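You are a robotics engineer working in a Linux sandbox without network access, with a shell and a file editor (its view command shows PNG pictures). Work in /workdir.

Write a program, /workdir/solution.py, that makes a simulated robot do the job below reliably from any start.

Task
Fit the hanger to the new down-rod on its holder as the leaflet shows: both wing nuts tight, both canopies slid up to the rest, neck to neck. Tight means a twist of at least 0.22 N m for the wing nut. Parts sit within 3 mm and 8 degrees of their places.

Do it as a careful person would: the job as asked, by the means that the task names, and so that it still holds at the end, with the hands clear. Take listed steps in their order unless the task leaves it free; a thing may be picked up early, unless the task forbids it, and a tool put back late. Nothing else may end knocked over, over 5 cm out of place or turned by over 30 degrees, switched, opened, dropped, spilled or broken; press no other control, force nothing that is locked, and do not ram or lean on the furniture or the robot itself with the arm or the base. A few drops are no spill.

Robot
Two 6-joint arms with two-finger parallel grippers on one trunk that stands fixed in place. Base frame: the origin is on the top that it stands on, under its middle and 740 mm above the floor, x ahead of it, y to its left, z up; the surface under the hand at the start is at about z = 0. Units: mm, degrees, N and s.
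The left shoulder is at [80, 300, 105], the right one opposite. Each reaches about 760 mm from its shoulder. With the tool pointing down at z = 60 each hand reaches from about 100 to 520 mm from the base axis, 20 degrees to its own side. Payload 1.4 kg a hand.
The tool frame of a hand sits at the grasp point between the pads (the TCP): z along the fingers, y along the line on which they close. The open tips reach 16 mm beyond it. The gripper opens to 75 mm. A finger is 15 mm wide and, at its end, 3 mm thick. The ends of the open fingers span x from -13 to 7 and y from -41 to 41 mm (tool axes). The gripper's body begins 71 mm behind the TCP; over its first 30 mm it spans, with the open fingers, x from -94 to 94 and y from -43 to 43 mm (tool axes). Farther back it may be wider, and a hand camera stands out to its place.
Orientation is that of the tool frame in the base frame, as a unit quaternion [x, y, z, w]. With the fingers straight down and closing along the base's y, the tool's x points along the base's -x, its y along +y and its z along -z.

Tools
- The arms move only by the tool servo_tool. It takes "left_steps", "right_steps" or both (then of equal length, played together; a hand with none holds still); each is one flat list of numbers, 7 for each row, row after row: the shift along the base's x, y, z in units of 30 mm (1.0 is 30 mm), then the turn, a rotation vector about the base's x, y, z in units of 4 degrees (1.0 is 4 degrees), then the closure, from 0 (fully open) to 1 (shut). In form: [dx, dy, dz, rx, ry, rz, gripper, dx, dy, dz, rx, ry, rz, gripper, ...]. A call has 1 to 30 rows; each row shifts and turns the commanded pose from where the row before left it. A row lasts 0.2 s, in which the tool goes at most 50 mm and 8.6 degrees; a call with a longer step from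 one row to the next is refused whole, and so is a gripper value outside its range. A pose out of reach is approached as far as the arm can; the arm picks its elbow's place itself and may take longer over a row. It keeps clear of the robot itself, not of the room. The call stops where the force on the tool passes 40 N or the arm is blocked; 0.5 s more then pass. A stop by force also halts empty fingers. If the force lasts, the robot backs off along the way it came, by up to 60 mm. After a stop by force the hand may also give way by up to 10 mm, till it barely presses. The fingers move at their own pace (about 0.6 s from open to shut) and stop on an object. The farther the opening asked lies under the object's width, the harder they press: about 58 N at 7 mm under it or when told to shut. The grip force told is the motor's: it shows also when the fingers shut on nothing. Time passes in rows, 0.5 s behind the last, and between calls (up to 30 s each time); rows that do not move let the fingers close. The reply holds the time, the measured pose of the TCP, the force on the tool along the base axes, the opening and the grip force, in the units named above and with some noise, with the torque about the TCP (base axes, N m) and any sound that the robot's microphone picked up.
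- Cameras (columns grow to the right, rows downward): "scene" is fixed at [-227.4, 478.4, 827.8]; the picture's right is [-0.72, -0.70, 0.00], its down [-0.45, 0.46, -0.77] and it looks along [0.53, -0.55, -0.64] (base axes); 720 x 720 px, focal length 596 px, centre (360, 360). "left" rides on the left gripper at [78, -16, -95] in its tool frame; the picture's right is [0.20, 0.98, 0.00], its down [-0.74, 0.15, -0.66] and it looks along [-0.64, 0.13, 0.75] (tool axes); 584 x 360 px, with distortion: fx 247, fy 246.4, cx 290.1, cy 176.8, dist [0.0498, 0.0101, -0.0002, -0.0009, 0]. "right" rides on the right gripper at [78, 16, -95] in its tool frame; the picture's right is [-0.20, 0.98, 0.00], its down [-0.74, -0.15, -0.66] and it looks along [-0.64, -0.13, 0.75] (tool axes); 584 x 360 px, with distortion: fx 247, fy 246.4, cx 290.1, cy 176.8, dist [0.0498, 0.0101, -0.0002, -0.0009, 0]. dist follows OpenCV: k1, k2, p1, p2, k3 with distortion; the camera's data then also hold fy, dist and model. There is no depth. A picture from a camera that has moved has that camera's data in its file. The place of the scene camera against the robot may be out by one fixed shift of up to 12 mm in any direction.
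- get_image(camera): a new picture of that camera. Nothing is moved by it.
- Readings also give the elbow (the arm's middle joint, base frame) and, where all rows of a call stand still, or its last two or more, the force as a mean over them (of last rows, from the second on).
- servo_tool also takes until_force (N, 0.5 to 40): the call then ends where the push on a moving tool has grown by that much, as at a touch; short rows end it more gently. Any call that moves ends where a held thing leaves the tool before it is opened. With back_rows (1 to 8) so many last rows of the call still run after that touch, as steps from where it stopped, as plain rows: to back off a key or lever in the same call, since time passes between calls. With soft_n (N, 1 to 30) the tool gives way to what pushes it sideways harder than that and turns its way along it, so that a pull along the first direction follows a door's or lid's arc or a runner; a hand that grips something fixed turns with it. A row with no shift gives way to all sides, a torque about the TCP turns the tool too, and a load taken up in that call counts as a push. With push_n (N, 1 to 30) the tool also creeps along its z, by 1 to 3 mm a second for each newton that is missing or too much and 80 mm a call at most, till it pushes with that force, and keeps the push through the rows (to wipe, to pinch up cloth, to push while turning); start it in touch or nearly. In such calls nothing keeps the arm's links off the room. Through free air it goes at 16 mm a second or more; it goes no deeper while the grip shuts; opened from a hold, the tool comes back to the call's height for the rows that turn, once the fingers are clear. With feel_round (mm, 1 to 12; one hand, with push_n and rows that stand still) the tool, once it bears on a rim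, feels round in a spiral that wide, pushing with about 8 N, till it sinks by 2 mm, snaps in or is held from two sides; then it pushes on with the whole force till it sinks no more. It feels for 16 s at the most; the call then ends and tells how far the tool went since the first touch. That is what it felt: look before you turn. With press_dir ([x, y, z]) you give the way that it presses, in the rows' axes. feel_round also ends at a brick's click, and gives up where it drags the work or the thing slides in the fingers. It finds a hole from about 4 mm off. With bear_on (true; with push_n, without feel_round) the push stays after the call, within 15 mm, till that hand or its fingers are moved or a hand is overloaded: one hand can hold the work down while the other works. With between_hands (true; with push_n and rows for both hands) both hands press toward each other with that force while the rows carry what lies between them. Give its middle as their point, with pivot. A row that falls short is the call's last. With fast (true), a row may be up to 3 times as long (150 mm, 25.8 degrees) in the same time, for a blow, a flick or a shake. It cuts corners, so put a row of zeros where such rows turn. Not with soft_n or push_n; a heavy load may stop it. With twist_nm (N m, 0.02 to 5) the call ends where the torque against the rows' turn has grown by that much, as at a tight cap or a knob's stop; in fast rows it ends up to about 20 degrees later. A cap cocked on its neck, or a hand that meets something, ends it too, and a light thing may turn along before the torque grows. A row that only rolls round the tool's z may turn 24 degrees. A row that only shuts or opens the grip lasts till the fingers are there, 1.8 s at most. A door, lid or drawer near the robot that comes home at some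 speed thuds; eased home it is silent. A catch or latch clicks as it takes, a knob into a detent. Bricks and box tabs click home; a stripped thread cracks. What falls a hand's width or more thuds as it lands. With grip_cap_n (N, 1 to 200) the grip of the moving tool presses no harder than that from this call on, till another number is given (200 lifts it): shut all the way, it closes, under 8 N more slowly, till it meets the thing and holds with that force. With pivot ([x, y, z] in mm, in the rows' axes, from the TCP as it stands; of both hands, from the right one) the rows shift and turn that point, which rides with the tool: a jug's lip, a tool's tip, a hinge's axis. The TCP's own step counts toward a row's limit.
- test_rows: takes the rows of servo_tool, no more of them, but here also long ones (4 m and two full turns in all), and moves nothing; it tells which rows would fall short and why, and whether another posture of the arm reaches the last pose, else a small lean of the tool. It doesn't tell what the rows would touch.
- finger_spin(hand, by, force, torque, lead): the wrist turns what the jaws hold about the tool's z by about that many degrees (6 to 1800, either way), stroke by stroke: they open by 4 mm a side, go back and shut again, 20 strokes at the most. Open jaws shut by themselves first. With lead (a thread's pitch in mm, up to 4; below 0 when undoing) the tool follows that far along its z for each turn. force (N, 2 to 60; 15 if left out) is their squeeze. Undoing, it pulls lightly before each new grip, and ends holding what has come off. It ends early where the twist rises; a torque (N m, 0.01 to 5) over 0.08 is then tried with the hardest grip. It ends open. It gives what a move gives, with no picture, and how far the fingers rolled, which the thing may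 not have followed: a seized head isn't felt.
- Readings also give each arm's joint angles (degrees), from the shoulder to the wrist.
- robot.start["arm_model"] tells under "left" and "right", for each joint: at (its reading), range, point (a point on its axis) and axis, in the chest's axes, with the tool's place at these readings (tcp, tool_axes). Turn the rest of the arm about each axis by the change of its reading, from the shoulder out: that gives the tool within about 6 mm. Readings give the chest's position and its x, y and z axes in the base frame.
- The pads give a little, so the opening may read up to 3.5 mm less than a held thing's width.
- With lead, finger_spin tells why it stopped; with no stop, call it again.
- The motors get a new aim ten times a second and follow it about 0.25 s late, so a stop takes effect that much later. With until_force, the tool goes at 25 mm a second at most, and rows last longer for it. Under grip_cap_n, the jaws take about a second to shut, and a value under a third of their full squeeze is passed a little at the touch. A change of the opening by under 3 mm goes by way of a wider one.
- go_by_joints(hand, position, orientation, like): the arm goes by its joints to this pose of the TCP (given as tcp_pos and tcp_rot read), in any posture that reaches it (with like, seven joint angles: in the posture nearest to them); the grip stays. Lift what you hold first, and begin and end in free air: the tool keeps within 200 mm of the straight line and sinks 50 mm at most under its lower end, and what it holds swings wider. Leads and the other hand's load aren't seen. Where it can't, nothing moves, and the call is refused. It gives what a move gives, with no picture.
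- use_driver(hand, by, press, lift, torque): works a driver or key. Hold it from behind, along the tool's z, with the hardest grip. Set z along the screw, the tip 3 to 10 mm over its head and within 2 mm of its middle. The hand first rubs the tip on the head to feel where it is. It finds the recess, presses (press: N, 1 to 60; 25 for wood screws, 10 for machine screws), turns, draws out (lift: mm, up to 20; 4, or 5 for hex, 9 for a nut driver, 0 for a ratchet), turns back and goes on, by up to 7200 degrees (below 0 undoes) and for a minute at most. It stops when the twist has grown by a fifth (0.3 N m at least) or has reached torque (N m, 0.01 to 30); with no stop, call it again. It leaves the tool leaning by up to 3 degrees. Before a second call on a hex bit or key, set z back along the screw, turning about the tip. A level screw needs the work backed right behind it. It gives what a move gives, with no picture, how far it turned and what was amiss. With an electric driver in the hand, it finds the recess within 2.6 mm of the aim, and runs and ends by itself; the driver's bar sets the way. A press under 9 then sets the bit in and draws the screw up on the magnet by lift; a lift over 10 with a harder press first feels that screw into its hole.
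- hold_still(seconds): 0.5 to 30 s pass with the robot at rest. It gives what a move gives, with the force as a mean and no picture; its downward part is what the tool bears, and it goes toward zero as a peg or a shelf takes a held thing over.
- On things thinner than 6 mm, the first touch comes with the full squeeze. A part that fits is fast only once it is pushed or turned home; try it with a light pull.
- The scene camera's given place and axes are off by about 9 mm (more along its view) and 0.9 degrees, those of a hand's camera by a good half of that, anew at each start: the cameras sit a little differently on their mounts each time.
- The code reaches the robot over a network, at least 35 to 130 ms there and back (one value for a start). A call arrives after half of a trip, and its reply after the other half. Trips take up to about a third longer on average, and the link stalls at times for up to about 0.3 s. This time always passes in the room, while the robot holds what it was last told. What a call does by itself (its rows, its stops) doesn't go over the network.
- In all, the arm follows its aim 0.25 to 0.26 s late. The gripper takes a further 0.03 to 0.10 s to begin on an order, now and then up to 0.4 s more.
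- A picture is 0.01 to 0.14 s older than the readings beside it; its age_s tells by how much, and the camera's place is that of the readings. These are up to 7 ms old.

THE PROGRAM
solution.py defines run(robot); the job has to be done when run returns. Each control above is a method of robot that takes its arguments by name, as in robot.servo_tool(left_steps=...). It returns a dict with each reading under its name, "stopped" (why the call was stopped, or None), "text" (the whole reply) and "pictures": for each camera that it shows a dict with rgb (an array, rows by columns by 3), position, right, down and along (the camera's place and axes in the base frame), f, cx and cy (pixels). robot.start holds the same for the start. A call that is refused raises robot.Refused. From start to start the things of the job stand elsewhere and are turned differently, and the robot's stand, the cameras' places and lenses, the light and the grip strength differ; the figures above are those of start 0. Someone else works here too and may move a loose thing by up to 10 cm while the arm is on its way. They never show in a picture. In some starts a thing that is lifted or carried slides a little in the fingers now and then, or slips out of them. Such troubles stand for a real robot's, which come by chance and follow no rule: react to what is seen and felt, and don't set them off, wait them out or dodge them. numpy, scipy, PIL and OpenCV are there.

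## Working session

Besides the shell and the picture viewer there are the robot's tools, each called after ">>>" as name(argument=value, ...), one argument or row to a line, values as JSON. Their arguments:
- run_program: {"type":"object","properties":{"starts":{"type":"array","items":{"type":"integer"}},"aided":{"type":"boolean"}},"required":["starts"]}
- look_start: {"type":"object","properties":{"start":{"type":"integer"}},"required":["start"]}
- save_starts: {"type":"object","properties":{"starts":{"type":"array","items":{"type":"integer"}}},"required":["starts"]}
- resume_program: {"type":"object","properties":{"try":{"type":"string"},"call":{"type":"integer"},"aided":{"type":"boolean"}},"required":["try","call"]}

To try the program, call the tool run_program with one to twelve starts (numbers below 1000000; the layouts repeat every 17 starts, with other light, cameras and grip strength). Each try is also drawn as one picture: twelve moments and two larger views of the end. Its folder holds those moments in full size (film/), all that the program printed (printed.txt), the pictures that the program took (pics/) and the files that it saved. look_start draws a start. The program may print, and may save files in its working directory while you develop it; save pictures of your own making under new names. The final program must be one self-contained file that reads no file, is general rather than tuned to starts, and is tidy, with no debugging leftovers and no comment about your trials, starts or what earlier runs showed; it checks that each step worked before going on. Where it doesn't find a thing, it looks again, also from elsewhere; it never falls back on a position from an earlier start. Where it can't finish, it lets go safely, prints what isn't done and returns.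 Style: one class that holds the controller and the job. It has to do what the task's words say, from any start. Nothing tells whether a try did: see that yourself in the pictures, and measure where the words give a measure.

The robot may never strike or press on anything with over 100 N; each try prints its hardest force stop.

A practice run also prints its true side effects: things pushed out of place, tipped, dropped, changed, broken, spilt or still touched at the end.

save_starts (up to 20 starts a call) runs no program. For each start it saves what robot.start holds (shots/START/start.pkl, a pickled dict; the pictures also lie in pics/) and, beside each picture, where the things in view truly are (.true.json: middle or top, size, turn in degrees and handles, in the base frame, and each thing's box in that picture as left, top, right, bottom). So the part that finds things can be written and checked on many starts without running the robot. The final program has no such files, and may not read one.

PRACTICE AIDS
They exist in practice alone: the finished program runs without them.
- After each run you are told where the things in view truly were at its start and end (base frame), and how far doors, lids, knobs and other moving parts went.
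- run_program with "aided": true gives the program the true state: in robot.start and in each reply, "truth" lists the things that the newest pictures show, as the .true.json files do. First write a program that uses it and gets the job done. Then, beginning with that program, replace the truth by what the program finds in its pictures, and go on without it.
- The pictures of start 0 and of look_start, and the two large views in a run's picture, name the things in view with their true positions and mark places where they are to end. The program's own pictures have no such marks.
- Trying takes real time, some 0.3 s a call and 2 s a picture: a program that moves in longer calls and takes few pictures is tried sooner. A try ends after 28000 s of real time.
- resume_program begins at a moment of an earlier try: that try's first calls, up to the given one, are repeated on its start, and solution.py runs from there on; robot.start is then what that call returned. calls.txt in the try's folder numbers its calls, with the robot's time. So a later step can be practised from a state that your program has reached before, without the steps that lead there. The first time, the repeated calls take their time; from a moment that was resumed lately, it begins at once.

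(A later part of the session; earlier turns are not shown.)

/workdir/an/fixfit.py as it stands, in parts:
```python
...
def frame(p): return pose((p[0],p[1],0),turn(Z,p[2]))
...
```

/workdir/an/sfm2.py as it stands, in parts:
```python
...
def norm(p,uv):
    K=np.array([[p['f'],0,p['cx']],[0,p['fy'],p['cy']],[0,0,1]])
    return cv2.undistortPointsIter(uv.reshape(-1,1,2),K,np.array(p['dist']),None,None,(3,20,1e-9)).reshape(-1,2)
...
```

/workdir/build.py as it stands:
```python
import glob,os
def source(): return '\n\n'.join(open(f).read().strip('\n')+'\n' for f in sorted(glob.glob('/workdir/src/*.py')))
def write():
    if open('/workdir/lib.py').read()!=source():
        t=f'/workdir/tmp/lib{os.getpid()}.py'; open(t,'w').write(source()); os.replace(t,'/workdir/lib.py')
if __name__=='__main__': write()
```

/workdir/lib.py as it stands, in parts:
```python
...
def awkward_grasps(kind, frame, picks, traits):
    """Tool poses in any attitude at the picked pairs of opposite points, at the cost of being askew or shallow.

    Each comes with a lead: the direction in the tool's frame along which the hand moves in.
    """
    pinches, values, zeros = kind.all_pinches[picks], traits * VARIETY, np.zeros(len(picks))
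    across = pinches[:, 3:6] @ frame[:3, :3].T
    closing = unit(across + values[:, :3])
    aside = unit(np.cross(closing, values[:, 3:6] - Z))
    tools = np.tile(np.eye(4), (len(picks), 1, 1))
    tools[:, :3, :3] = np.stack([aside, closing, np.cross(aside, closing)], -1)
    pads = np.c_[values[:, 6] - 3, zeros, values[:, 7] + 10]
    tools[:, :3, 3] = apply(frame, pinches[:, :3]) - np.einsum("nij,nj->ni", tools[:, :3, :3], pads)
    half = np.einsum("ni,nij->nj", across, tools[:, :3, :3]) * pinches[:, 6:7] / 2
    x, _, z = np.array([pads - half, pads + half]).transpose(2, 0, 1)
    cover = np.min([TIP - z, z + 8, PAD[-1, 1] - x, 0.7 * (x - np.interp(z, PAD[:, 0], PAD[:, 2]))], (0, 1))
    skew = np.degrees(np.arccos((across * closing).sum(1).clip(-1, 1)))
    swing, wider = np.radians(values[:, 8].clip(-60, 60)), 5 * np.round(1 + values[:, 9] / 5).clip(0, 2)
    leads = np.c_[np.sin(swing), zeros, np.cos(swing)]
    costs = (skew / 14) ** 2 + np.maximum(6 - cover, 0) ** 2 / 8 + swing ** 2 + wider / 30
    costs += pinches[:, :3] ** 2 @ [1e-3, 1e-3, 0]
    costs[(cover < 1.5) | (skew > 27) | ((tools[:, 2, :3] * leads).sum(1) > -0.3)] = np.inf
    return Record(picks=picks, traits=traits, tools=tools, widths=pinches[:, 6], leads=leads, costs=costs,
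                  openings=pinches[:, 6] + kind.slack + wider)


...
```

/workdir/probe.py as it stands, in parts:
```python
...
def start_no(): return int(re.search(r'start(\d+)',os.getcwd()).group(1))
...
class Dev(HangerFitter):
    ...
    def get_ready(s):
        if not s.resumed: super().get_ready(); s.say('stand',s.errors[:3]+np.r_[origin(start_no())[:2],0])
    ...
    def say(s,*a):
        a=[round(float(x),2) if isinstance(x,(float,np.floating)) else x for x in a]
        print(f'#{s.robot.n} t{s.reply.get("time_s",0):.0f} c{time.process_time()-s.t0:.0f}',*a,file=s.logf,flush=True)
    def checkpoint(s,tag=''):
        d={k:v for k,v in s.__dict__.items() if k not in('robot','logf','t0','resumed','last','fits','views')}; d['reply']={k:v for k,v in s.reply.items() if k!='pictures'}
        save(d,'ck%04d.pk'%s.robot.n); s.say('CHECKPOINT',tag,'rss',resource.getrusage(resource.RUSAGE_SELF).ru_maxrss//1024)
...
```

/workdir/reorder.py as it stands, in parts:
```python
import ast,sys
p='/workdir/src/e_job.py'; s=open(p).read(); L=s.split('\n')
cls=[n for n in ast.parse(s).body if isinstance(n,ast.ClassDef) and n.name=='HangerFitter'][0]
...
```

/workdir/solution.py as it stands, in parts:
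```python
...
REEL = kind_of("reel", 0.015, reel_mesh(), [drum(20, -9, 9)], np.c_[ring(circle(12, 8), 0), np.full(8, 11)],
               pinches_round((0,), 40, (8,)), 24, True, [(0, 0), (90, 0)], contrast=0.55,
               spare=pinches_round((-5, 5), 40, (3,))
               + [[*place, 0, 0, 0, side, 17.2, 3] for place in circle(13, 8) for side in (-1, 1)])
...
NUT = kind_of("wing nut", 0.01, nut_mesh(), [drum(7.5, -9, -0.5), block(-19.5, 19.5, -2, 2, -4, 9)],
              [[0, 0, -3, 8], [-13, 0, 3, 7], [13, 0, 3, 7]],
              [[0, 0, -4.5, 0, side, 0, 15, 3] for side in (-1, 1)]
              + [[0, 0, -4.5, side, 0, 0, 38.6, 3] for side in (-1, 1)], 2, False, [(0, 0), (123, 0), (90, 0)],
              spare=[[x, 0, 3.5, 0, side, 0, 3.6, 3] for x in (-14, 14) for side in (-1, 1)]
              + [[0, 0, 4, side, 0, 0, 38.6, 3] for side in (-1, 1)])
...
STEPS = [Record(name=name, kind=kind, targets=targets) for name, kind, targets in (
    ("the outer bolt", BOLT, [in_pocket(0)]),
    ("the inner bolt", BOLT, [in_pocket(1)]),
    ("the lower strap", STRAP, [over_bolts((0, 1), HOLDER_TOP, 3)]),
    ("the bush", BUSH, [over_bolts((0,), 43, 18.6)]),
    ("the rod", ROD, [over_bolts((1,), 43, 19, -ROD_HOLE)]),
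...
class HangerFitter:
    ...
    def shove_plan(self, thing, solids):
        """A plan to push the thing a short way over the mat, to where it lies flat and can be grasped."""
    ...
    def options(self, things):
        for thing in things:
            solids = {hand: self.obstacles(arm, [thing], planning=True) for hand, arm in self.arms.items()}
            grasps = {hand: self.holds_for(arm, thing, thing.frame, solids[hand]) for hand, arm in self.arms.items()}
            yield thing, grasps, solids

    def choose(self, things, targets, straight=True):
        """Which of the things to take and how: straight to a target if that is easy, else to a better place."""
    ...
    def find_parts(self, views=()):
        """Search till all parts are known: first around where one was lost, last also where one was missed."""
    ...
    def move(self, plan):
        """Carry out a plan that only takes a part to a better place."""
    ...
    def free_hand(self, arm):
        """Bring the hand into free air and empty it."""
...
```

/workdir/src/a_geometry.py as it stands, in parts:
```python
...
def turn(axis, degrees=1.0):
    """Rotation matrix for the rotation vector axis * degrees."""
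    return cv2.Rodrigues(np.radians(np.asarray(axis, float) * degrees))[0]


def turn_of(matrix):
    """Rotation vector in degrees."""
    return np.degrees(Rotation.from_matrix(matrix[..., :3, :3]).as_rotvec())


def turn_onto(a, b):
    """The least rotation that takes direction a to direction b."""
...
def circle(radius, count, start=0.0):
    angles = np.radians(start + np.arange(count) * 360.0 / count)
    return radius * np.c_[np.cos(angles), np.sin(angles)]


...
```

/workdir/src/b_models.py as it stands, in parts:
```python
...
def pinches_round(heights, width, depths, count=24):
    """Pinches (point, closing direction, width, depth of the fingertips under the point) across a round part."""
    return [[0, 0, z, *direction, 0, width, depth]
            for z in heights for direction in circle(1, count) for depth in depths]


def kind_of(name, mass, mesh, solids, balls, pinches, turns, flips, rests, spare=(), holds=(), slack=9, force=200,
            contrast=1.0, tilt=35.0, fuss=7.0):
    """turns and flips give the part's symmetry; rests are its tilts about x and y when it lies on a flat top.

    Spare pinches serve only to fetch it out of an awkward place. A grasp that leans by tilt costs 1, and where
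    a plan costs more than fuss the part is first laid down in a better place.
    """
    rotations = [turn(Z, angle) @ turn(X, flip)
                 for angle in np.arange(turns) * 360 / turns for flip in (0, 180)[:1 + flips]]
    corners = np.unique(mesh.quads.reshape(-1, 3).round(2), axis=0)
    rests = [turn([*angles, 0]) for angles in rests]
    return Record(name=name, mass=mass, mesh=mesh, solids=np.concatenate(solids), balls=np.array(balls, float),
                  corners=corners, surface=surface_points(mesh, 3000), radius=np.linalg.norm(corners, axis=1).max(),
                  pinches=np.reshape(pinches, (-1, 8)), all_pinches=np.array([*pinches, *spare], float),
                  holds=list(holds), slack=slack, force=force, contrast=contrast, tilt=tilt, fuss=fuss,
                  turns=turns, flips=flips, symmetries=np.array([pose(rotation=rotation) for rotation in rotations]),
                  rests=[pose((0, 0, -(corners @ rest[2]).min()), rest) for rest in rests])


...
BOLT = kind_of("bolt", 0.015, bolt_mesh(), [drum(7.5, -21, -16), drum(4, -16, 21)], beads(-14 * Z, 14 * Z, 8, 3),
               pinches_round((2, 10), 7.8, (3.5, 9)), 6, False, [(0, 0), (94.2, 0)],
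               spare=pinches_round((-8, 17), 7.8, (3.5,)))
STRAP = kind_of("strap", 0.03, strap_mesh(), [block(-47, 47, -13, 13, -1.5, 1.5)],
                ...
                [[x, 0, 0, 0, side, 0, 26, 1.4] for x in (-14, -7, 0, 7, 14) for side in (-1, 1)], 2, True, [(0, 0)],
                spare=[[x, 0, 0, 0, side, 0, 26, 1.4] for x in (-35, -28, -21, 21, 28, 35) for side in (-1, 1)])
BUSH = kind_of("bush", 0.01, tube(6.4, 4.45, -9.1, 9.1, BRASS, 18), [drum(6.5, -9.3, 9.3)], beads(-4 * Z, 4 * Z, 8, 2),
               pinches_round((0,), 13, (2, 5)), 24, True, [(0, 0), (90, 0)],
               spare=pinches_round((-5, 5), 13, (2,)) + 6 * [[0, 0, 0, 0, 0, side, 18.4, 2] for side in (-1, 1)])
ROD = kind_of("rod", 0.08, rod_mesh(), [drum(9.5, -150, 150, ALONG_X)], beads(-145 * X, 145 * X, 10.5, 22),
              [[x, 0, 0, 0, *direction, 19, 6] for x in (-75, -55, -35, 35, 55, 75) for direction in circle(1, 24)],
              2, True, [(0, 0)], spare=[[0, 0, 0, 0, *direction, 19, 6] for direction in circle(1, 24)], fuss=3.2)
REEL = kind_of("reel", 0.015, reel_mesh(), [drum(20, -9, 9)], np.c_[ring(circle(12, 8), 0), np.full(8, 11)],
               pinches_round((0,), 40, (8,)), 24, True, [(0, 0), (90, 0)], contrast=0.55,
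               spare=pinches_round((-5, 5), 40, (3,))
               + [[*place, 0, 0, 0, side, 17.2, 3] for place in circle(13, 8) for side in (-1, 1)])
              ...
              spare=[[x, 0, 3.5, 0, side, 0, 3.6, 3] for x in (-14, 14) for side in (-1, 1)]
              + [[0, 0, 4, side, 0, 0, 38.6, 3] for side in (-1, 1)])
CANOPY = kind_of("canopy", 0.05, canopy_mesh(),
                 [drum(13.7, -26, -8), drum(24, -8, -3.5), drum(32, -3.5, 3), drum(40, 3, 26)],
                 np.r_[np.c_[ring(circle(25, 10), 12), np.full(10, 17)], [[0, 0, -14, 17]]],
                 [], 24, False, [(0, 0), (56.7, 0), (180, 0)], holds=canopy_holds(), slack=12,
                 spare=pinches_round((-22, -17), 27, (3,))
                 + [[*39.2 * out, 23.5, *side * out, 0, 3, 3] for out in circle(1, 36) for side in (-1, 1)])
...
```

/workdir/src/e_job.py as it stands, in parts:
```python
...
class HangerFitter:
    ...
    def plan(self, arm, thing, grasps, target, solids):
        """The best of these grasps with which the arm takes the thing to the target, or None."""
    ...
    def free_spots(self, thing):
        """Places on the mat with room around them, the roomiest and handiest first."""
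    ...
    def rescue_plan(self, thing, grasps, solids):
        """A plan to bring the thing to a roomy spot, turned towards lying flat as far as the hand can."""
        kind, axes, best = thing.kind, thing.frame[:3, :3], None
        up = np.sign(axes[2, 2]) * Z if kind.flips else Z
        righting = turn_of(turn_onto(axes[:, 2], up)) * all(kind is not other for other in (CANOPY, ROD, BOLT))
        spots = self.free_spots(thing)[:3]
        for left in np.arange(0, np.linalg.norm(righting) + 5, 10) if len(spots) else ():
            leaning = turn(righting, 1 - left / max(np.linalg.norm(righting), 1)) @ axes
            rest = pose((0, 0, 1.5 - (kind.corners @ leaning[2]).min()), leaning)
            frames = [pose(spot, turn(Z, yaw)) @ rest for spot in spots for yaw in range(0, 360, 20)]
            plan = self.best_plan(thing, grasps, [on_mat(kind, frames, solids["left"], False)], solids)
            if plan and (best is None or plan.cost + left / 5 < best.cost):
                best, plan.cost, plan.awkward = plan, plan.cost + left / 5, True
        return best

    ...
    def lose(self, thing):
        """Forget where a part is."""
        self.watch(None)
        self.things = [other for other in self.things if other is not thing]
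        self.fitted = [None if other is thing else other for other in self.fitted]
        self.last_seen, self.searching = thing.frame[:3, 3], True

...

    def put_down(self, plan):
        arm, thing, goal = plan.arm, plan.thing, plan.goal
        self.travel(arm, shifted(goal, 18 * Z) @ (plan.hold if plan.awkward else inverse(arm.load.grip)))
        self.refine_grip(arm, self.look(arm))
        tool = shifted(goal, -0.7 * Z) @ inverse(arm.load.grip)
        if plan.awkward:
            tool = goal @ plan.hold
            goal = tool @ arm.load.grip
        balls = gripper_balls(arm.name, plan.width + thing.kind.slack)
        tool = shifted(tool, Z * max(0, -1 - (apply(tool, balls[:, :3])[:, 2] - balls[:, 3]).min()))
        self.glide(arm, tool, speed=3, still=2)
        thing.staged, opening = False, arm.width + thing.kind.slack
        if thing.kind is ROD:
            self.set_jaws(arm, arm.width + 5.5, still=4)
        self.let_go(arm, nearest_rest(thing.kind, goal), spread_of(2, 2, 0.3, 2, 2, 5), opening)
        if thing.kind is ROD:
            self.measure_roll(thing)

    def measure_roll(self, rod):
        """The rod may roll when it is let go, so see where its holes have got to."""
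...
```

```bash
cd /workdir; cat > ed.py <<'E'
def edit(p,*pairs):
    p='/workdir/src/'+p; s=open(p).read()
    for a,b in pairs:
        assert s.count(a)==1,(s.count(a),a); s=s.replace(a,b)
    open(p,'w').write(s)
E
python - <<'E'
from ed import edit
edit('b_models.py',
('all_pinches=np.array([*pinches, *spare], float),','all_pinches=np.array(spare or pinches, float),'),
('Spare pinches serve only to fetch it out of an awkward place.','Spare pinches are those that fetch it out of an awkward place.'),
('spare=pinches_round((-8, 17), 7.8, (3.5,)))','spare=pinches_round((-8, 2, 10, 17), 7.8, (3.5,)))'),
('for x in (-35, -28, -21, 21, 28, 35) for side','for x in range(-35, 36, 7) for side'),
('spare=pinches_round((-5, 5), 13, (2,))','spare=pinches_round((-5, 0, 5), 13, (2,))'),
('''              2, True, [(0, 0)], spare=[[0, 0, 0, 0, *direction, 19, 6] for direction in circle(1, 24)], fuss=3.2)''',
'''              2, True, [(0, 0)], fuss=3.2,
              spare=[[x, 0, 0, 0, *direction, 19, 6] for x in range(-75, 76, 25) for direction in circle(1, 24)])'''),
('spare=pinches_round((-5, 5), 40, (3,))','spare=pinches_round((-5, 0, 5), 40, (3,))'),
('''              + [[0, 0, 4, side, 0, 0, 38.6, 3] for side in (-1, 1)])''','''              + [[0, 0, 4.5, side, 0, 0, 38.6, 3] for side in (-1, 1)]
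              + [[0, 0, -4.5, 0, side, 0, 15, 3] for side in (-1, 1)])'''))
edit('d_planning.py',
('''    costs += pinches[:, :3] ** 2 @ [1e-3, 1e-3, 0]
''','''    costs += pinches[:, :3] ** 2 @ [1e-3, 1e-3, 0] + leans_left(righting_of(kind, frame), tools) / 5
'''))
edit('e_job.py',('''        kind, axes, best = thing.kind, thing.frame[:3, :3], None
        up = np.sign(axes[2, 2]) * Z if kind.flips else Z
        righting = turn_of(turn_onto(axes[:, 2], up)) * all(kind is not other for other in (CANOPY, ROD, BOLT))
        spots = self.free_spots(thing)[:3]
''','''        kind, axes, best = thing.kind, thing.frame[:3, :3], None
        righting, spots = righting_of(kind, thing.frame), self.free_spots(thing)[:3]
'''),
('''        if thing.kind is ROD:
            self.measure_roll(thing)
''','''        if thing.kind is ROD:
            self.measure_roll(thing)
        elif plan.awkward and np.linalg.norm(righting_of(thing.kind, goal)) > 25:
            self.lose(thing)
'''),
('''    def put_down(self, plan):
''','''    def put_down(self, plan):
        """Set the load on the mat; one that is let go at a slant may fall either way and is sought anew."""
'''))
E
python setm.py <<'E'
#after grasps_of
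def righting_of(kind, frame):
    """The turn that would lay a part flat; none for those that can be used however they lie."""
    up = np.sign(frame[2, 2]) * Z if kind.flips else Z
    return turn_of(turn_onto(frame[:3, 2], up)) * all(kind is not other for other in (CANOPY, ROD, BOLT))
def leans_left(righting, tools):
    """About how much of the righting turn a hand that grasps at these poses cannot make over the table."""
    x, y, z = (turn(righting)[2] @ tools[:, :3, :3]).T
    tilts, leans = np.degrees(np.arctan2(-x, -z)), np.degrees(np.arcsin(y.clip(-1, 1)))
    return np.minimum(np.hypot(tilts - tilts.clip(-30, 50), leans - leans.clip(-12, 12)), np.linalg.norm(righting))
E
cd an; (python plantest.py 0 1 2 3 > ../tmp/o1 & sleep 2; python plantest.py 6 9 10 12 15 > ../tmp/o2; wait); cat ../tmp/o1 ../tmp/o2 | cut -c1-420
```

```text
new righting_of
new leans_left
0 bolt l0.8>[AWK w7.8/16.8 tilt52 lean1 lead0.1 left0]|bush l2.2>|WAY nopy r0.5> 12.6
1  nut l0.1>[AWK w38.6/47.6 tilt34 lean-2 lead-0.0 left0]|nopy r1.8> 10.1
2 bolt l5.1|bush l2.1>|WAY nopy r0.4>|SHOVE r-2.2 way[-32.    -0.06   0.  ] z[-0. -0. -1.] at[-134.15 -153.5    22.  ](22s)| nut r32.3>(25s)[AWK w38.6/47.6 tilt12 lean0 lead-0.0 left70]| nut l4.9>(26s)[AWK w38.6/47.6 tilt46 lean-0 lead0.1 left10]|nopy r5.3 78.6
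3 rod r2.6>| nut l0.6>[AWK w3.6/17.6 tilt44 lean-5 lead-0.1 left0]|nopy r1.7>|nopy r2.2>[AWK w3.0/25.0 tilt62 lean48 lead-0.0 left58] 16.0
6 WAY nopy r1.1>|WAY  nut r1.4>(8s)[AWK w3.6/12.6 tilt47 lean8 lead0.1 left0]|rod r1.1>|nopy l2.2> 20.2
9  nut l0.1>[AWK w38.6/47.6 tilt29 lean-2 lead-0.0 left0]|nopy r1.7>|nopy r3.6>[AWK w3.0/25.0 tilt38 lean-24 lead0.1 left56] 16.7
10 WAY nopy r1.3>| nut r0.4>[AWK w3.6/17.6 tilt41 lean0 lead0.1 left0]|nopy r4.6>|nopy r4.4* 13.5
12 reel l0.0>[AWK w40.0/49.0 tilt43 lean-0 lead-0.0 left0]| nut l7.0*|nopy r1.4> 7.7
15 bolt l5.1|WAY nopy r0.4>|reel l2.4>[AWK w40.0/49.0 tilt45 lean-9 lead-0.3 left0]|SHOVE r-2.1 way[ 29.88 -11.44   0.  ] z[ 0. -0. -1.] at[-150.84  -27.43   22.  ](27s)| nut l2.8>| nut l3.1> 41.6
```

```bash
cd /workdir; python - <<'E'
from ed import edit
edit('d_planning.py',
('''    costs += pinches[:, :3] ** 2 @ [1e-3, 1e-3, 0] + leans_left(righting_of(kind, frame), tools) / 5
''','''    costs += pinches[:, :3] ** 2 @ [1e-3, 1e-3, 0] + 3 * (1 + tools[:, 2, 2])
    costs += np.interp(leans_left(righting_of(kind, frame), tools), (10, 35, 50, 180), (0, 2, 5, 7))
'''))
E
python build.py; cat > test_awk.py <<'E'
import sys; sys.path.insert(0,'/workdir')
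from probe import *
import traceback
def run(robot):
    s=Dev(robot); k=start_no(); s.troubles=0; s.patience=10; s.test_push=0; out=[]
    def do(p):
        tag=p.thing.kind.name+(' shove' if p.target is None else ' w%d'%p.width)
        try: s.checkpoint(tag); s.move(p); out.append(tag+' ok')
        except Trouble as t:
            s.say('TROUBLE',t); out.append(tag+' '+str(t))
            if isinstance(t,Missing): s.lose(t.thing)
            for a in s.workers: s.free_hand(a)
        s.find_parts()
    try:
        s.get_ready()
        kinds={0:[BOLT],1:[NUT],2:[NUT],3:[NUT,CANOPY],6:[NUT],9:[CANOPY,NUT],10:[NUT],12:[REEL],15:[REEL],8:[]}[k%17]
        for kind in kinds:
            T=next(st.targets for st in STEPS if st.kind is kind)
            for _ in range(4):
                P=[s.choose([t],T) for t in s.things if t.kind is kind]
                if None in P: out.append('NONE')
                P=[p for p in P if p and (p.target is None or p.awkward)]
                if not P: break
                do(P[0])
        if k%17 in (6,8,10,12):
            c=[t for t in s.things if t.kind is CANOPY and t.frame[2,2]<0.8][0]
            if k%17 in (8,12):
                import lib; old=lib.shoving_poses; lib.shoving_poses=lambda kind,f,w,h,o,ch: old(kind,f,w,h,o,ch)[:0] if o>4 else (lambda T:T[T[:,2,2]>-0.8])(old(kind,f,w,h,o,ch))
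            do(s.shove_plan(c,next(s.options([c]))[2],4))
            out.append(str([round(float(t.frame[2,2]),2) for t in s.things if t.kind is CANOPY]))
    except Exception: s.say(traceback.format_exc()); print(traceback.format_exc()[-300:])
    print(' | '.join(out))
E
cp test_awk.py solution.py
```

```text
(no output)
```

>>> run_program(
  starts=[1275,1277,1294,1278,1281,1283,1284,1301,1199,1285,1287,1290],
  aided=true,
)

```text
start 1275: the program ran to its end; ended at 191 s after 94 calls; force stops 0; side effects: none; picture: runs/029_start1275/film.png
truly, at the start (base frame, mm): hanger bolt middle [467.0, 48.0, 21.0], turned 70.0 degrees; hanger bolt middle [255.0, 270.0, 21.0], turned 145.0 degrees; hanger strap middle [315.0, 15.0, 14.0], turned -77.0 degrees; new down-rod middle [251.0, -219.0, 9.0], turned 81.0 degrees; brass bush middle [555.0, 98.0, 9.0], turned 55.0 degrees; rubber reel middle [579.0, 330.0, 9.0], turned -83.0 degrees; hanger strap middle [355.0, -228.0, 2.0], turned -81.0 degrees; wide washer middle [428.0, 187.0, 9.0], turned -98.0 degrees; new canopy middle [353.0, -646.0, 26.0], turned 138.0 degrees; new canopy middle [438.0, -401.0, 26.0], turned 11.0 degrees; wing nut middle [384.0, -72.0, 9.0], turned 161.0 degrees; yellow plug middle [399.0, 342.0, 7.0], turned -90.0 degrees; yellow test lead middle [287.0, 400.0, 3.0]; yellow plug middle [399.0, 458.0, 7.0], turned -90.0 degrees; hanger leaflet middle [606.0, -150.0, 214.0], turned -90.0 degrees; black plug middle [399.0, 517.0, 7.0], turned -90.0 degrees
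truly, at the end (base frame, mm): hanger bolt middle [467.0, 48.0, 21.0], turned 70.0 degrees; hanger bolt middle [255.0, 270.0, 21.0], turned 145.0 degrees; hanger strap middle [315.0, 15.0, 14.0], turned -77.0 degrees; new down-rod middle [251.0, -219.0, 9.0], turned 81.0 degrees; brass bush middle [555.0, 98.0, 9.0], turned 55.0 degrees; rubber reel middle [579.0, 330.0, 9.0], turned -83.0 degrees; hanger strap middle [355.0, -228.0, 2.0], turned -81.0 degrees; wide washer middle [428.0, 187.0, 9.0], turned -98.0 degrees; wide washer middle [331.0, 155.0, 9.0], turned -66.0 degrees; new canopy middle [353.0, -646.0, 26.0], turned 138.0 degrees; wing nut middle [209.0, 141.0, 9.0], turned -107.0 degrees; wing nut middle [384.0, -72.0, 9.0], turned 161.0 degrees; yellow test lead middle [287.0, 400.0, 3.0]; hanger leaflet middle [606.0, -150.0, 214.0], turned -90.0 degrees; yellow plug middle [399.0, 458.0, 7.0], turned -90.0 degrees; yellow plug middle [399.0, 342.0, 7.0], turned -90.0 degrees

start 1277: the program ran to its end; ended at 535 s after 242 calls; force stops 0; side effects: none; picture: runs/029_start1277/film.png
truly, at the start (base frame, mm): hanger bolt middle [457.0, 183.0, 21.0], turned -1.0 degrees; hanger bolt middle [387.0, -289.0, 21.0], turned 118.0 degrees; hanger strap middle [309.0, -97.0, 14.0], turned -100.0 degrees; new down-rod middle [354.0, -549.0, 9.0], turned -87.0 degrees; brass bush middle [479.0, -45.0, 9.0], turned 35.0 degrees; rubber reel middle [405.0, -134.0, 9.0], turned -148.0 degrees; hanger strap middle [303.0, -239.0, 9.0], turned -90.0 degrees; wide washer middle [403.0, 118.0, 9.0], turned -93.0 degrees; wide washer middle [333.0, 48.0, 13.0], turned -60.0 degrees; new canopy middle [409.0, -372.0, 26.0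], turned -98.0 degrees; new canopy middle [602.0, -620.0, 26.0], turned 93.0 degrees; wing nut middle [423.0, -20.0, 6.0], turned -144.0 degrees; wing nut middle [209.0, -96.0, 9.0], turned -168.0 degrees; yellow plug middle [399.0, 242.0, 7.0], turned -90.0 degrees; yellow plug middle [399.0, 358.0, 7.0], turned -90.0 degrees; yellow test lead middle [287.0, 300.0, 3.0]
truly, at the end (base frame, mm): hanger bolt middle [457.0, 183.0, 21.0], turned -1.0 degrees; hanger bolt middle [387.0, -289.0, 21.0], turned 118.0 degrees; hanger strap middle [309.0, -97.0, 14.0], turned -100.0 degrees; new down-rod middle [354.0, -549.0, 9.0], turned -87.0 degrees; brass bush middle [479.0, -45.0, 9.0], turned 35.0 degrees; rubber reel middle [405.0, -134.0, 9.0], turned -148.0 degrees; hanger strap middle [303.0, -239.0, 9.0], turned -90.0 degrees; wide washer middle [403.0, 118.0, 9.0], turned -93.0 degrees; wide washer middle [333.0, 48.0, 13.0], turned -60.0 degrees; new canopy middle [409.0, -372.0, 26.0], turned -98.0 degrees; new canopy middle [602.0, -620.0, 26.0], turned 93.0 degrees; wing nut middle [177.0, 30.0, 6.0], turned 138.0 degrees; wing nut middle [209.0, -96.0, 9.0], turned -168.0 degrees; yellow test lead middle [287.0, 300.0, 3.0]; black plug middle [399.0, 417.0, 7.0], turned -90.0 degrees; yellow plug middle [399.0, 358.0, 7.0], turned -90.0 degrees
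wing nut w38 ok | wing nut w38 the wing nut is not where it should be | wing nut w38 the wing nut is not where it should be | wing nut w38 ok

start 1294: the program ran to its end; ended at 557 s after 235 calls; force stops 0; side effects: none; picture: runs/029_start1294/film.png
truly, at the start (base frame, mm): hanger bolt middle [457.0, 183.0, 21.0], turned -1.0 degrees; hanger bolt middle [387.0, -289.0, 21.0], turned 118.0 degrees; hanger strap middle [309.0, -97.0, 14.0], turned -100.0 degrees; new down-rod middle [354.0, -549.0, 9.0], turned -87.0 degrees; brass bush middle [479.0, -45.0, 9.0], turned 35.0 degrees; rubber reel middle [405.0, -134.0, 9.0], turned -148.0 degrees; hanger strap middle [303.0, -239.0, 9.0], turned -90.0 degrees; wide washer middle [403.0, 118.0, 9.0], turned -93.0 degrees; wide washer middle [333.0, 48.0, 13.0], turned -60.0 degrees; new canopy middle [409.0, -372.0, 26.0], turned -98.0 degrees; new canopy middle [602.0, -620.0, 26.0], turned 93.0 degrees; wing nut middle [423.0, -20.0, 6.0], turned -144.0 degrees; wing nut middle [209.0, -96.0, 9.0], turned -168.0 degrees; yellow plug middle [399.0, 242.0, 7.0], turned -90.0 degrees; yellow plug middle [399.0, 358.0, 7.0], turned -90.0 degrees; yellow test lead middle [287.0, 300.0, 3.0]
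truly, at the end (base frame, mm): hanger bolt middle [457.0, 183.0, 21.0], turned -1.0 degrees; hanger bolt middle [387.0, -289.0, 21.0], turned 118.0 degrees; hanger strap middle [309.0, -97.0, 14.0], turned -100.0 degrees; new down-rod middle [354.0, -549.0, 9.0], turned -87.0 degrees; brass bush middle [479.0, -45.0, 9.0], turned 35.0 degrees; rubber reel middle [405.0, -134.0, 9.0], turned -148.0 degrees; hanger strap middle [303.0, -239.0, 9.0], turned -90.0 degrees; wide washer middle [403.0, 118.0, 9.0], turned -93.0 degrees; wide washer middle [333.0, 48.0, 13.0], turned -60.0 degrees; new canopy middle [409.0, -372.0, 26.0], turned -98.0 degrees; new canopy middle [602.0, -620.0, 26.0], turned 93.0 degrees; wing nut middle [175.0, 29.0, 6.0], turned 134.0 degrees; wing nut middle [209.0, -96.0, 9.0], turned -168.0 degrees; yellow test lead middle [287.0, 300.0, 3.0]; black plug middle [399.0, 417.0, 7.0], turned -90.0 degrees; yellow plug middle [399.0, 358.0, 7.0], turned -90.0 degrees
wing nut w38 the wing nut is not where it should be | wing nut w38 the wing nut is not where it should be | wing nut w38 ok | wing nut w38 ok

start 1278: the program ran to its end; ended at 265 s after 135 calls; force stops 0; side effects: none; picture: runs/029_start1278/film.png
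truly, at the start (base frame, mm): hanger bolt middle [248.0, 262.0, 21.0], turned -30.0 degrees; hanger bolt middle [361.0, 518.0, 29.0], turned 29.0 degrees; hanger strap middle [408.0, 216.0, 2.0], turned -103.0 degrees; new down-rod middle [313.0, -259.0, 9.0], turned -26.0 degrees; brass bush middle [360.0, 303.0, 9.0], turned -158.0 degrees; rubber reel middle [451.0, 482.0, 17.0], turned 80.0 degrees; hanger strap middle [363.0, 79.0, 3.0], turned -61.0 degrees; wide washer middle [379.0, 475.0, 9.0], turned -66.0 degrees; wide washer middle [320.0, 455.0, 9.0], turned -95.0 degrees; new canopy middle [141.0, 11.0, 26.0], turned -98.0 degrees; new canopy middle [594.0, -340.0, 26.0], turned 134.0 degrees; yellow test lead middle [287.0, 700.0, 3.0]; yellow plug middle [399.0, 642.0, 7.0], turned -90.0 degrees; black plug middle [399.0, 817.0, 7.0], turned -90.0 degrees
truly, at the end (base frame, mm): hanger bolt middle [248.0, 262.0, 21.0], turned -30.0 degrees; hanger bolt middle [361.0, 518.0, 29.0], turned 29.0 degrees; hanger strap middle [408.0, 216.0, 2.0], turned -103.0 degrees; new down-rod middle [313.0, -259.0, 9.0], turned -26.0 degrees; brass bush middle [360.0, 303.0, 9.0], turned -158.0 degrees; rubber reel middle [451.0, 482.0, 17.0], turned 80.0 degrees; hanger strap middle [363.0, 79.0, 3.0], turned -61.0 degrees; wide washer middle [379.0, 475.0, 9.0], turned -66.0 degrees; wide washer middle [320.0, 455.0, 9.0], turned -95.0 degrees; new canopy middle [141.0, 11.0, 26.0], turned -98.0 degrees; new canopy middle [401.0, -185.0, 26.0], turned 132.0 degrees; wing nut middle [111.0, 505.0, 9.0], turned 81.0 degrees; wing nut middle [198.0, 553.0, 9.0], turned -9.0 degrees; yellow test lead middle [287.0, 700.0, 3.0]; yellow plug middle [399.0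, 642.0, 7.0], turned -90.0 degrees; yellow plug middle [399.0, 758.0, 7.0], turned -90.0 degrees
wing nut w3 ok | canopy w3 ok

start 1281: the program ran to its end; ended at 508 s after 233 calls; force stops 0; side effects: none; picture: runs/029_start1281/film.png
truly, at the start (base frame, mm): hanger bolt middle [449.0, 437.0, 21.0], turned 110.0 degrees; hanger bolt middle [404.0, 20.0, 5.0], turned -179.0 degrees; hanger strap middle [287.0, 159.0, 2.0], turned -106.0 degrees; new down-rod middle [354.0, -338.0, 9.0], turned 105.0 degrees; brass bush middle [203.0, 320.0, 9.0], turned 87.0 degrees; rubber reel middle [409.0, 186.0, 9.0], turned -136.0 degrees; hanger strap middle [314.0, -44.0, 9.0], turned -84.0 degrees; wide washer middle [337.0, 359.0, 13.0], turned -113.0 degrees; wide washer middle [395.0, 356.0, 9.0], turned -81.0 degrees; new canopy middle [467.0, -118.0, 26.0], turned 97.0 degrees; new canopy middle [111.0, -158.0, 26.0], turned -60.0 degrees; wing nut middle [227.0, 446.0, 9.0], turned 136.0 degrees; wing nut middle [486.0, 58.0, 17.0], turned 178.0 degrees; yellow plug middle [399.0, 492.0, 7.0], turned -90.0 degrees; yellow test lead middle [287.0, 550.0, 3.0]; yellow plug middle [399.0, 608.0, 7.0], turned -90.0 degrees
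truly, at the end (base frame, mm): hanger bolt middle [449.0, 437.0, 21.0], turned 110.0 degrees; hanger bolt middle [404.0, 20.0, 5.0], turned -179.0 degrees; hanger strap middle [287.0, 159.0, 2.0], turned -106.0 degrees; new down-rod middle [354.0, -338.0, 9.0], turned 105.0 degrees; rubber reel middle [409.0, 186.0, 9.0], turned -136.0 degrees; hanger strap middle [314.0, -44.0, 9.0], turned -84.0 degrees; wide washer middle [337.0, 359.0, 13.0], turned -113.0 degrees; wide washer middle [395.0, 356.0, 9.0], turned -81.0 degrees; new canopy middle [462.0, -92.0, 28.0], turned 75.0 degrees; new canopy middle [111.0, -158.0, 26.0], turned -60.0 degrees; wing nut middle [219.0, 22.0, 9.0], turned -139.0 degrees; hanger leaflet middle [606.0, 0.0, 214.0], turned -90.0 degrees; yellow test lead middle [287.0, 550.0, 3.0]; yellow plug middle [399.0, 492.0, 7.0], turned -90.0 degrees; yellow plug middle [399.0, 608.0, 7.0], turned -90.0 degrees; black plug middle [399.0, 667.0, 7.0], turned -90.0 degrees
wing nut w3 the wing nut is not where it should be | wing nut w3 ok | canopy shove ok | [1.0, 0.99]

start 1283: the program ran to its end; ended at 249 s after 116 calls; force stops 0; side effects: none; picture: runs/029_start1283/film.png
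truly, at the start (base frame, mm): hanger bolt middle [373.0, 346.0, 29.0], turned 179.0 degrees; hanger bolt middle [190.0, 194.0, 21.0], turned 144.0 degrees; hanger strap middle [274.0, 205.0, 2.0], turned -107.0 degrees; new down-rod middle [156.0, -71.0, 9.0], turned 85.0 degrees; brass bush middle [228.0, 513.0, 9.0], turned 88.0 degrees; rubber reel middle [396.0, 207.0, 9.0], turned 26.0 degrees; hanger strap middle [326.0, -19.0, 4.0], turned -80.0 degrees; wide washer middle [421.0, 341.0, 9.0], turned -116.0 degrees; wide washer middle [361.0, 387.0, 9.0], turned -63.0 degrees; new canopy middle [428.0, -336.0, 26.0], turned -44.0 degrees; new canopy middle [398.0, -183.0, 26.0], turned 22.0 degrees; wing nut middle [329.0, 495.0, 9.0], turned -56.0 degrees; wing nut middle [593.0, 360.0, 9.0], turned 138.0 degrees; yellow plug middle [399.0, 542.0, 7.0], turned -90.0 degrees; hanger leaflet middle [606.0, 50.0, 214.0], turned -90.0 degrees; yellow test lead middle [287.0, 600.0, 3.0]
truly, at the end (base frame, mm): hanger bolt middle [373.0, 346.0, 29.0], turned 179.0 degrees; hanger bolt middle [190.0, 194.0, 21.0], turned 144.0 degrees; hanger strap middle [274.0, 205.0, 2.0], turned -107.0 degrees; new down-rod middle [156.0, -71.0, 9.0], turned 85.0 degrees; brass bush middle [228.0, 513.0, 9.0], turned 88.0 degrees; rubber reel middle [396.0, 207.0, 9.0], turned 26.0 degrees; hanger strap middle [326.0, -19.0, 4.0], turned -80.0 degrees; wide washer middle [421.0, 341.0, 9.0], turned -116.0 degrees; wide washer middle [361.0, 387.0, 9.0], turned -63.0 degrees; new canopy middle [456.0, -346.0, 26.0], turned 1.0 degrees; new canopy middle [398.0, -183.0, 26.0], turned 22.0 degrees; wing nut middle [329.0, 495.0, 9.0], turned -56.0 degrees; wing nut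 middle [593.0, 360.0, 9.0], turned 138.0 degrees; yellow test lead middle [287.0, 600.0, 3.0]; yellow plug middle [399.0, 542.0, 7.0], turned -90.0 degrees; yellow plug middle [399.0, 658.0, 7.0], turned -90.0 degrees
canopy shove ok | [1.0, 0.53]

start 1284: the program ran to its end; ended at 307 s after 139 calls; force stops 0; side effects: none; picture: runs/029_start1284/film.png
truly, at the start (base frame, mm): hanger bolt middle [522.0, 421.0, 29.0], turned -106.0 degrees; hanger bolt middle [438.0, 448.0, 29.0], turned 37.0 degrees; hanger strap middle [255.0, 202.0, 2.0], turned -73.0 degrees; new down-rod middle [148.0, 100.0, 9.0], turned -104.0 degrees; brass bush middle [330.0, 583.0, 9.0], turned 29.0 degrees; rubber reel middle [394.0, 151.0, 9.0], turned -77.0 degrees; hanger strap middle [369.0, 63.0, 2.0], turned -79.0 degrees; wide washer middle [411.0, 507.0, 9.0], turned -55.0 degrees; wide washer middle [359.0, 441.0, 9.0], turned -71.0 degrees; new canopy middle [579.0, -187.0, 26.0], turned -145.0 degrees; new canopy middle [393.0, -214.0, 26.0], turned -108.0 degrees; wing nut middle [495.0, 613.0, 9.0], turned 141.0 degrees; wing nut middle [575.0, 423.0, 9.0], turned 28.0 degrees; yellow test lead middle [287.0, 700.0, 3.0]; yellow plug middle [399.0, 642.0, 7.0], turned -90.0 degrees; black plug middle [399.0, 817.0, 7.0], turned -90.0 degrees
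truly, at the end (base frame, mm): hanger bolt middle [522.0, 421.0, 29.0], turned -106.0 degrees; hanger bolt middle [438.0, 448.0, 29.0], turned 37.0 degrees; hanger strap middle [255.0, 202.0, 2.0], turned -73.0 degrees; new down-rod middle [148.0, 100.0, 9.0], turned -104.0 degrees; brass bush middle [330.0, 583.0, 9.0], turned 29.0 degrees; rubber reel middle [394.0, 151.0, 9.0], turned -77.0 degrees; hanger strap middle [369.0, 63.0, 2.0], turned -79.0 degrees; wide washer middle [411.0, 507.0, 9.0], turned -55.0 degrees; wide washer middle [359.0, 441.0, 9.0], turned -71.0 degrees; new canopy middle [393.0, -214.0, 26.0], turned -108.0 degrees; wing nut middle [495.0, 613.0, 9.0], turned 141.0 degrees; wing nut middle [199.0, 552.0, 9.0], turned 1.0 degrees; yellow test lead middle [287.0, 700.0, 3.0]; yellow plug middle [399.0, 642.0, 7.0], turned -90.0 degrees; yellow plug middle [399.0, 758.0, 7.0], turned -90.0 degrees; black plug middle [399.0, 817.0, 7.0], turned -90.0 degrees
canopy w3 ok | wing nut w3 ok

start 1301: the program ran to its end; ended at 293 s after 134 calls; force stops 0; side effects: none; picture: runs/029_start1301/film.png
truly, at the start (base frame, mm): hanger bolt middle [522.0, 421.0, 29.0], turned -106.0 degrees; hanger bolt middle [438.0, 448.0, 29.0], turned 37.0 degrees; hanger strap middle [255.0, 202.0, 2.0], turned -73.0 degrees; new down-rod middle [148.0, 100.0, 9.0], turned -104.0 degrees; brass bush middle [330.0, 583.0, 9.0], turned 29.0 degrees; rubber reel middle [394.0, 151.0, 9.0], turned -77.0 degrees; hanger strap middle [369.0, 63.0, 2.0], turned -79.0 degrees; wide washer middle [411.0, 507.0, 9.0], turned -55.0 degrees; wide washer middle [359.0, 441.0, 9.0], turned -71.0 degrees; new canopy middle [393.0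, -214.0, 26.0], turned -108.0 degrees; wing nut middle [495.0, 613.0, 9.0], turned 141.0 degrees; wing nut middle [575.0, 423.0, 9.0], turned 28.0 degrees; yellow test lead middle [287.0, 700.0, 3.0]; yellow plug middle [399.0, 642.0, 7.0], turned -90.0 degrees; yellow plug middle [399.0, 758.0, 7.0], turned -90.0 degrees; black plug middle [399.0, 817.0, 7.0], turned -90.0 degrees
truly, at the end (base frame, mm): hanger bolt middle [522.0, 421.0, 29.0], turned -106.0 degrees; hanger bolt middle [438.0, 448.0, 29.0], turned 37.0 degrees; hanger strap middle [255.0, 202.0, 2.0], turned -73.0 degrees; new down-rod middle [148.0, 100.0, 9.0], turned -104.0 degrees; brass bush middle [330.0, 583.0, 9.0], turned 29.0 degrees; rubber reel middle [394.0, 151.0, 9.0], turned -77.0 degrees; hanger strap middle [369.0, 63.0, 2.0], turned -79.0 degrees; wide washer middle [411.0, 507.0, 9.0], turned -55.0 degrees; wide washer middle [359.0, 441.0, 9.0], turned -71.0 degrees; new canopy middle [178.0, -118.0, 26.0], turned -134.0 degrees; new canopy middle [393.0, -214.0, 26.0], turned -108.0 degrees; wing nut middle [495.0, 613.0, 9.0], turned 141.0 degrees; wing nut middle [199.0, 552.0, 9.0], turned 25.0 degrees; yellow test lead middle [287.0, 700.0, 3.0]; yellow plug middle [399.0, 642.0, 7.0], turned -90.0 degrees; yellow plug middle [399.0, 758.0, 7.0], turned -90.0 degrees
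canopy w3 ok | wing nut w3 ok

start 1199: the program ran to its end; ended at 286 s after 134 calls; force stops 0; side effects: none; picture: runs/029_start1199/film.png
truly, at the start (base frame, mm): hanger bolt middle [522.0, 421.0, 29.0], turned -106.0 degrees; hanger bolt middle [438.0, 448.0, 29.0], turned 37.0 degrees; hanger strap middle [255.0, 202.0, 2.0], turned -73.0 degrees; new down-rod middle [148.0, 100.0, 9.0], turned -104.0 degrees; brass bush middle [330.0, 583.0, 9.0], turned 29.0 degrees; rubber reel middle [394.0, 151.0, 9.0], turned -77.0 degrees; hanger strap middle [369.0, 63.0, 2.0], turned -79.0 degrees; wide washer middle [411.0, 507.0, 9.0], turned -55.0 degrees; wide washer middle [359.0, 441.0, 9.0], turned -71.0 degrees; new canopy middle [393.0, -214.0, 26.0], turned -108.0 degrees; wing nut middle [495.0, 613.0, 9.0], turned 141.0 degrees; wing nut middle [575.0, 423.0, 9.0], turned 28.0 degrees; yellow test lead middle [287.0, 700.0, 3.0]; yellow plug middle [399.0, 642.0, 7.0], turned -90.0 degrees; yellow plug middle [399.0, 758.0, 7.0], turned -90.0 degrees; black plug middle [399.0, 817.0, 7.0], turned -90.0 degrees
truly, at the end (base frame, mm): hanger bolt middle [522.0, 421.0, 29.0], turned -106.0 degrees; hanger bolt middle [438.0, 448.0, 29.0], turned 37.0 degrees; hanger strap middle [255.0, 202.0, 2.0], turned -73.0 degrees; new down-rod middle [148.0, 100.0, 9.0], turned -104.0 degrees; brass bush middle [330.0, 583.0, 9.0], turned 29.0 degrees; rubber reel middle [394.0, 151.0, 9.0], turned -77.0 degrees; hanger strap middle [369.0, 63.0, 2.0], turned -79.0 degrees; wide washer middle [411.0, 507.0, 9.0], turned -55.0 degrees; wide washer middle [359.0, 441.0, 9.0], turned -71.0 degrees; new canopy middle [185.0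, -128.0, 26.0], turned -133.0 degrees; new canopy middle [393.0, -214.0, 26.0], turned -108.0 degrees; wing nut middle [495.0, 613.0, 9.0], turned 141.0 degrees; wing nut middle [197.0, 553.0, 9.0], turned 2.0 degrees; yellow test lead middle [287.0, 700.0, 3.0]; yellow plug middle [399.0, 642.0, 7.0], turned -90.0 degrees; yellow plug middle [399.0, 758.0, 7.0], turned -90.0 degrees
canopy w3 ok | wing nut w3 ok

start 1285: the program ran to its end; ended at 283 s after 134 calls; force stops 0; side effects: none; picture: runs/029_start1285/film.png
truly, at the start (base frame, mm): hanger bolt middle [326.0, -245.0, 21.0], turned -67.0 degrees; hanger bolt middle [441.0, -197.0, 21.0], turned -161.0 degrees; hanger strap middle [336.0, -351.0, 2.0], turned -80.0 degrees; new down-rod middle [115.0, -601.0, 9.0], turned -59.0 degrees; brass bush middle [371.0, -202.0, 9.0], turned -39.0 degrees; rubber reel middle [158.0, -227.0, 9.0], turned 0.0 degrees; hanger strap middle [225.0, -394.0, 2.0], turned -76.0 degrees; wide washer middle [260.0, -37.0, 17.0], turned -90.0 degrees; wide washer middle [326.0, -119.0, 9.0], turned -65.0 degrees; new canopy middle [366.0, -506.0, 26.0], turned 34.0 degrees; new canopy middle [391.0, -773.0, 26.0], turned 3.0 degrees; wing nut middle [358.0, -63.0, 17.0], turned 35.0 degrees; wing nut middle [559.0, -112.0, 9.0], turned 150.0 degrees; black plug middle [349.0, 267.0, 7.0], turned -90.0 degrees; yellow plug middle [349.0, 208.0, 7.0], turned -90.0 degrees; hanger leaflet middle [556.0, -400.0, 214.0], turned -90.0 degrees
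truly, at the end (base frame, mm): hanger bolt middle [326.0, -245.0, 21.0], turned -67.0 degrees; hanger bolt middle [441.0, -197.0, 21.0], turned -161.0 degrees; hanger strap middle [336.0, -351.0, 2.0], turned -80.0 degrees; new down-rod middle [115.0, -601.0, 9.0], turned -59.0 degrees; brass bush middle [371.0, -202.0, 9.0], turned -39.0 degrees; rubber reel middle [158.0, -227.0, 9.0], turned 0.0 degrees; hanger strap middle [225.0, -394.0, 2.0], turned -76.0 degrees; wide washer middle [260.0, -37.0, 17.0], turned -90.0 degrees; wide washer middle [326.0, -119.0, 9.0], turned -65.0 degrees; new canopy middle [366.0, -506.0, 26.0], turned 34.0 degrees; new canopy middle [421.0, -772.0, 26.0], turned -170.0 degrees; wing nut middle [358.0, -63.0, 17.0], turned 35.0 degrees; wing nut middle [150.0, -57.0, 9.0], turned -130.0 degrees; yellow plug middle [349.0, 208.0, 7.0], turned -90.0 degrees; yellow test lead middle [237.0, 150.0, 3.0]
wing nut w3 ok | canopy shove ok | [1.0, 1.0]

start 1287: the program ran to its end; ended at 284 s after 136 calls; force stops 0; side effects: none; picture: runs/029_start1287/film.png
truly, at the start (base frame, mm): hanger bolt middle [273.0, -115.0, 21.0], turned 34.0 degrees; hanger strap middle [383.0, -32.0, 2.0], turned -74.0 degrees; new down-rod middle [347.0, -290.0, 12.0], turned 16.0 degrees; brass bush middle [176.0, 311.0, 9.0], turned -76.0 degrees; rubber reel middle [626.0, 253.0, 9.0], turned 5.0 degrees; hanger strap middle [361.0, -170.0, 3.0], turned -69.0 degrees; wide washer middle [386.0, 263.0, 9.0], turned -113.0 degrees; wide washer middle [436.0, 251.0, 9.0], turned -57.0 degrees; new canopy middle [325.0, -397.0, 26.0], turned 160.0 degrees; new canopy middle [454.0, -580.0, 26.0], turned 60.0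 degrees; wing nut middle [423.0, 76.0, 9.0], turned -91.0 degrees; wing nut middle [212.0, -100.0, 9.0], turned -37.0 degrees; yellow plug middle [399.0, 392.0, 7.0], turned -90.0 degrees; yellow test lead middle [287.0, 450.0, 3.0]; yellow plug middle [399.0, 508.0, 7.0], turned -90.0 degrees; hanger leaflet middle [606.0, -100.0, 214.0], turned -90.0 degrees
truly, at the end (base frame, mm): hanger bolt middle [190.0, 232.0, 21.0], turned 97.0 degrees; hanger bolt middle [273.0, -115.0, 21.0], turned 34.0 degrees; hanger strap middle [383.0, -32.0, 2.0], turned -74.0 degrees; new down-rod middle [347.0, -290.0, 12.0], turned 16.0 degrees; brass bush middle [176.0, 311.0, 9.0], turned -76.0 degrees; rubber reel middle [204.0, 26.0, 9.0], turned -139.0 degrees; hanger strap middle [361.0, -170.0, 3.0], turned -69.0 degrees; wide washer middle [386.0, 263.0, 9.0], turned -113.0 degrees; wide washer middle [436.0, 251.0, 9.0], turned -57.0 degrees; new canopy middle [325.0, -397.0, 26.0], turned 160.0 degrees; new canopy middle [481.0, -568.0, 26.0], turned 16.0 degrees; wing nut middle [423.0, 76.0, 9.0], turned -91.0 degrees; wing nut middle [212.0, -100.0, 9.0], turned -37.0 degrees; yellow test lead middle [287.0, 450.0, 3.0]; yellow plug middle [399.0, 508.0, 7.0], turned -90.0 degrees; black plug middle [399.0, 567.0, 7.0], turned -90.0 degrees
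reel w40 ok | canopy shove ok | [1.0, 0.53]

start 1290: the program ran to its end; ended at 272 s after 121 calls; force stops 0; side effects: none; picture: runs/029_start1290/film.png
truly, at the start (base frame, mm): hanger bolt middle [154.0, -44.0, 21.0], turned -18.0 degrees; hanger bolt middle [586.0, 107.0, 21.0], turned 93.0 degrees; hanger strap middle [262.0, -162.0, 2.0], turned -99.0 degrees; new down-rod middle [241.0, -495.0, 12.0], turned -180.0 degrees; brass bush middle [508.0, 21.0, 17.0], turned -68.0 degrees; rubber reel middle [633.0, 22.0, 9.0], turned -169.0 degrees; hanger strap middle [351.0, -129.0, 8.0], turned -81.0 degrees; wide washer middle [413.0, 38.0, 9.0], turned -78.0 degrees; wide washer middle [395.0, 83.0, 9.0], turned -91.0 degrees; new canopy middle [426.0, -618.0, 26.0], turned -84.0 degrees; new canopy middle [442.0, -387.0, 26.0], turned 158.0 degrees; wing nut middle [560.0, 57.0, 9.0], turned 50.0 degrees; wing nut middle [522.0, 213.0, 9.0], turned 170.0 degrees; yellow plug middle [399.0, 242.0, 7.0], turned -90.0 degrees; yellow plug middle [399.0, 358.0, 7.0], turned -90.0 degrees; yellow test lead middle [287.0, 300.0, 3.0]
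truly, at the end (base frame, mm): hanger bolt middle [154.0, -44.0, 21.0], turned -18.0 degrees; hanger bolt middle [586.0, 107.0, 21.0], turned 93.0 degrees; hanger strap middle [262.0, -162.0, 2.0], turned -99.0 degrees; new down-rod middle [241.0, -495.0, 12.0], turned -180.0 degrees; brass bush middle [508.0, 21.0, 17.0], turned -68.0 degrees; rubber reel middle [201.0, 36.0, 9.0], turned 72.0 degrees; hanger strap middle [351.0, -129.0, 8.0], turned -81.0 degrees; wide washer middle [413.0, 38.0, 9.0], turned -78.0 degrees; wide washer middle [395.0, 83.0, 9.0], turned -91.0 degrees; new canopy middle [426.0, -618.0, 26.0], turned -84.0 degrees; new canopy middle [442.0, -387.0, 26.0], turned 158.0 degrees; wing nut middle [560.0, 57.0, 9.0], turned 50.0 degrees; wing nut middle [522.0, 213.0, 9.0], turned 170.0 degrees; yellow test lead middle [287.0, 300.0, 3.0]; yellow plug middle [399.0, 358.0, 7.0], turned -90.0 degrees; black plug middle [399.0, 417.0, 7.0], turned -90.0 degrees
reel w40 ok
```

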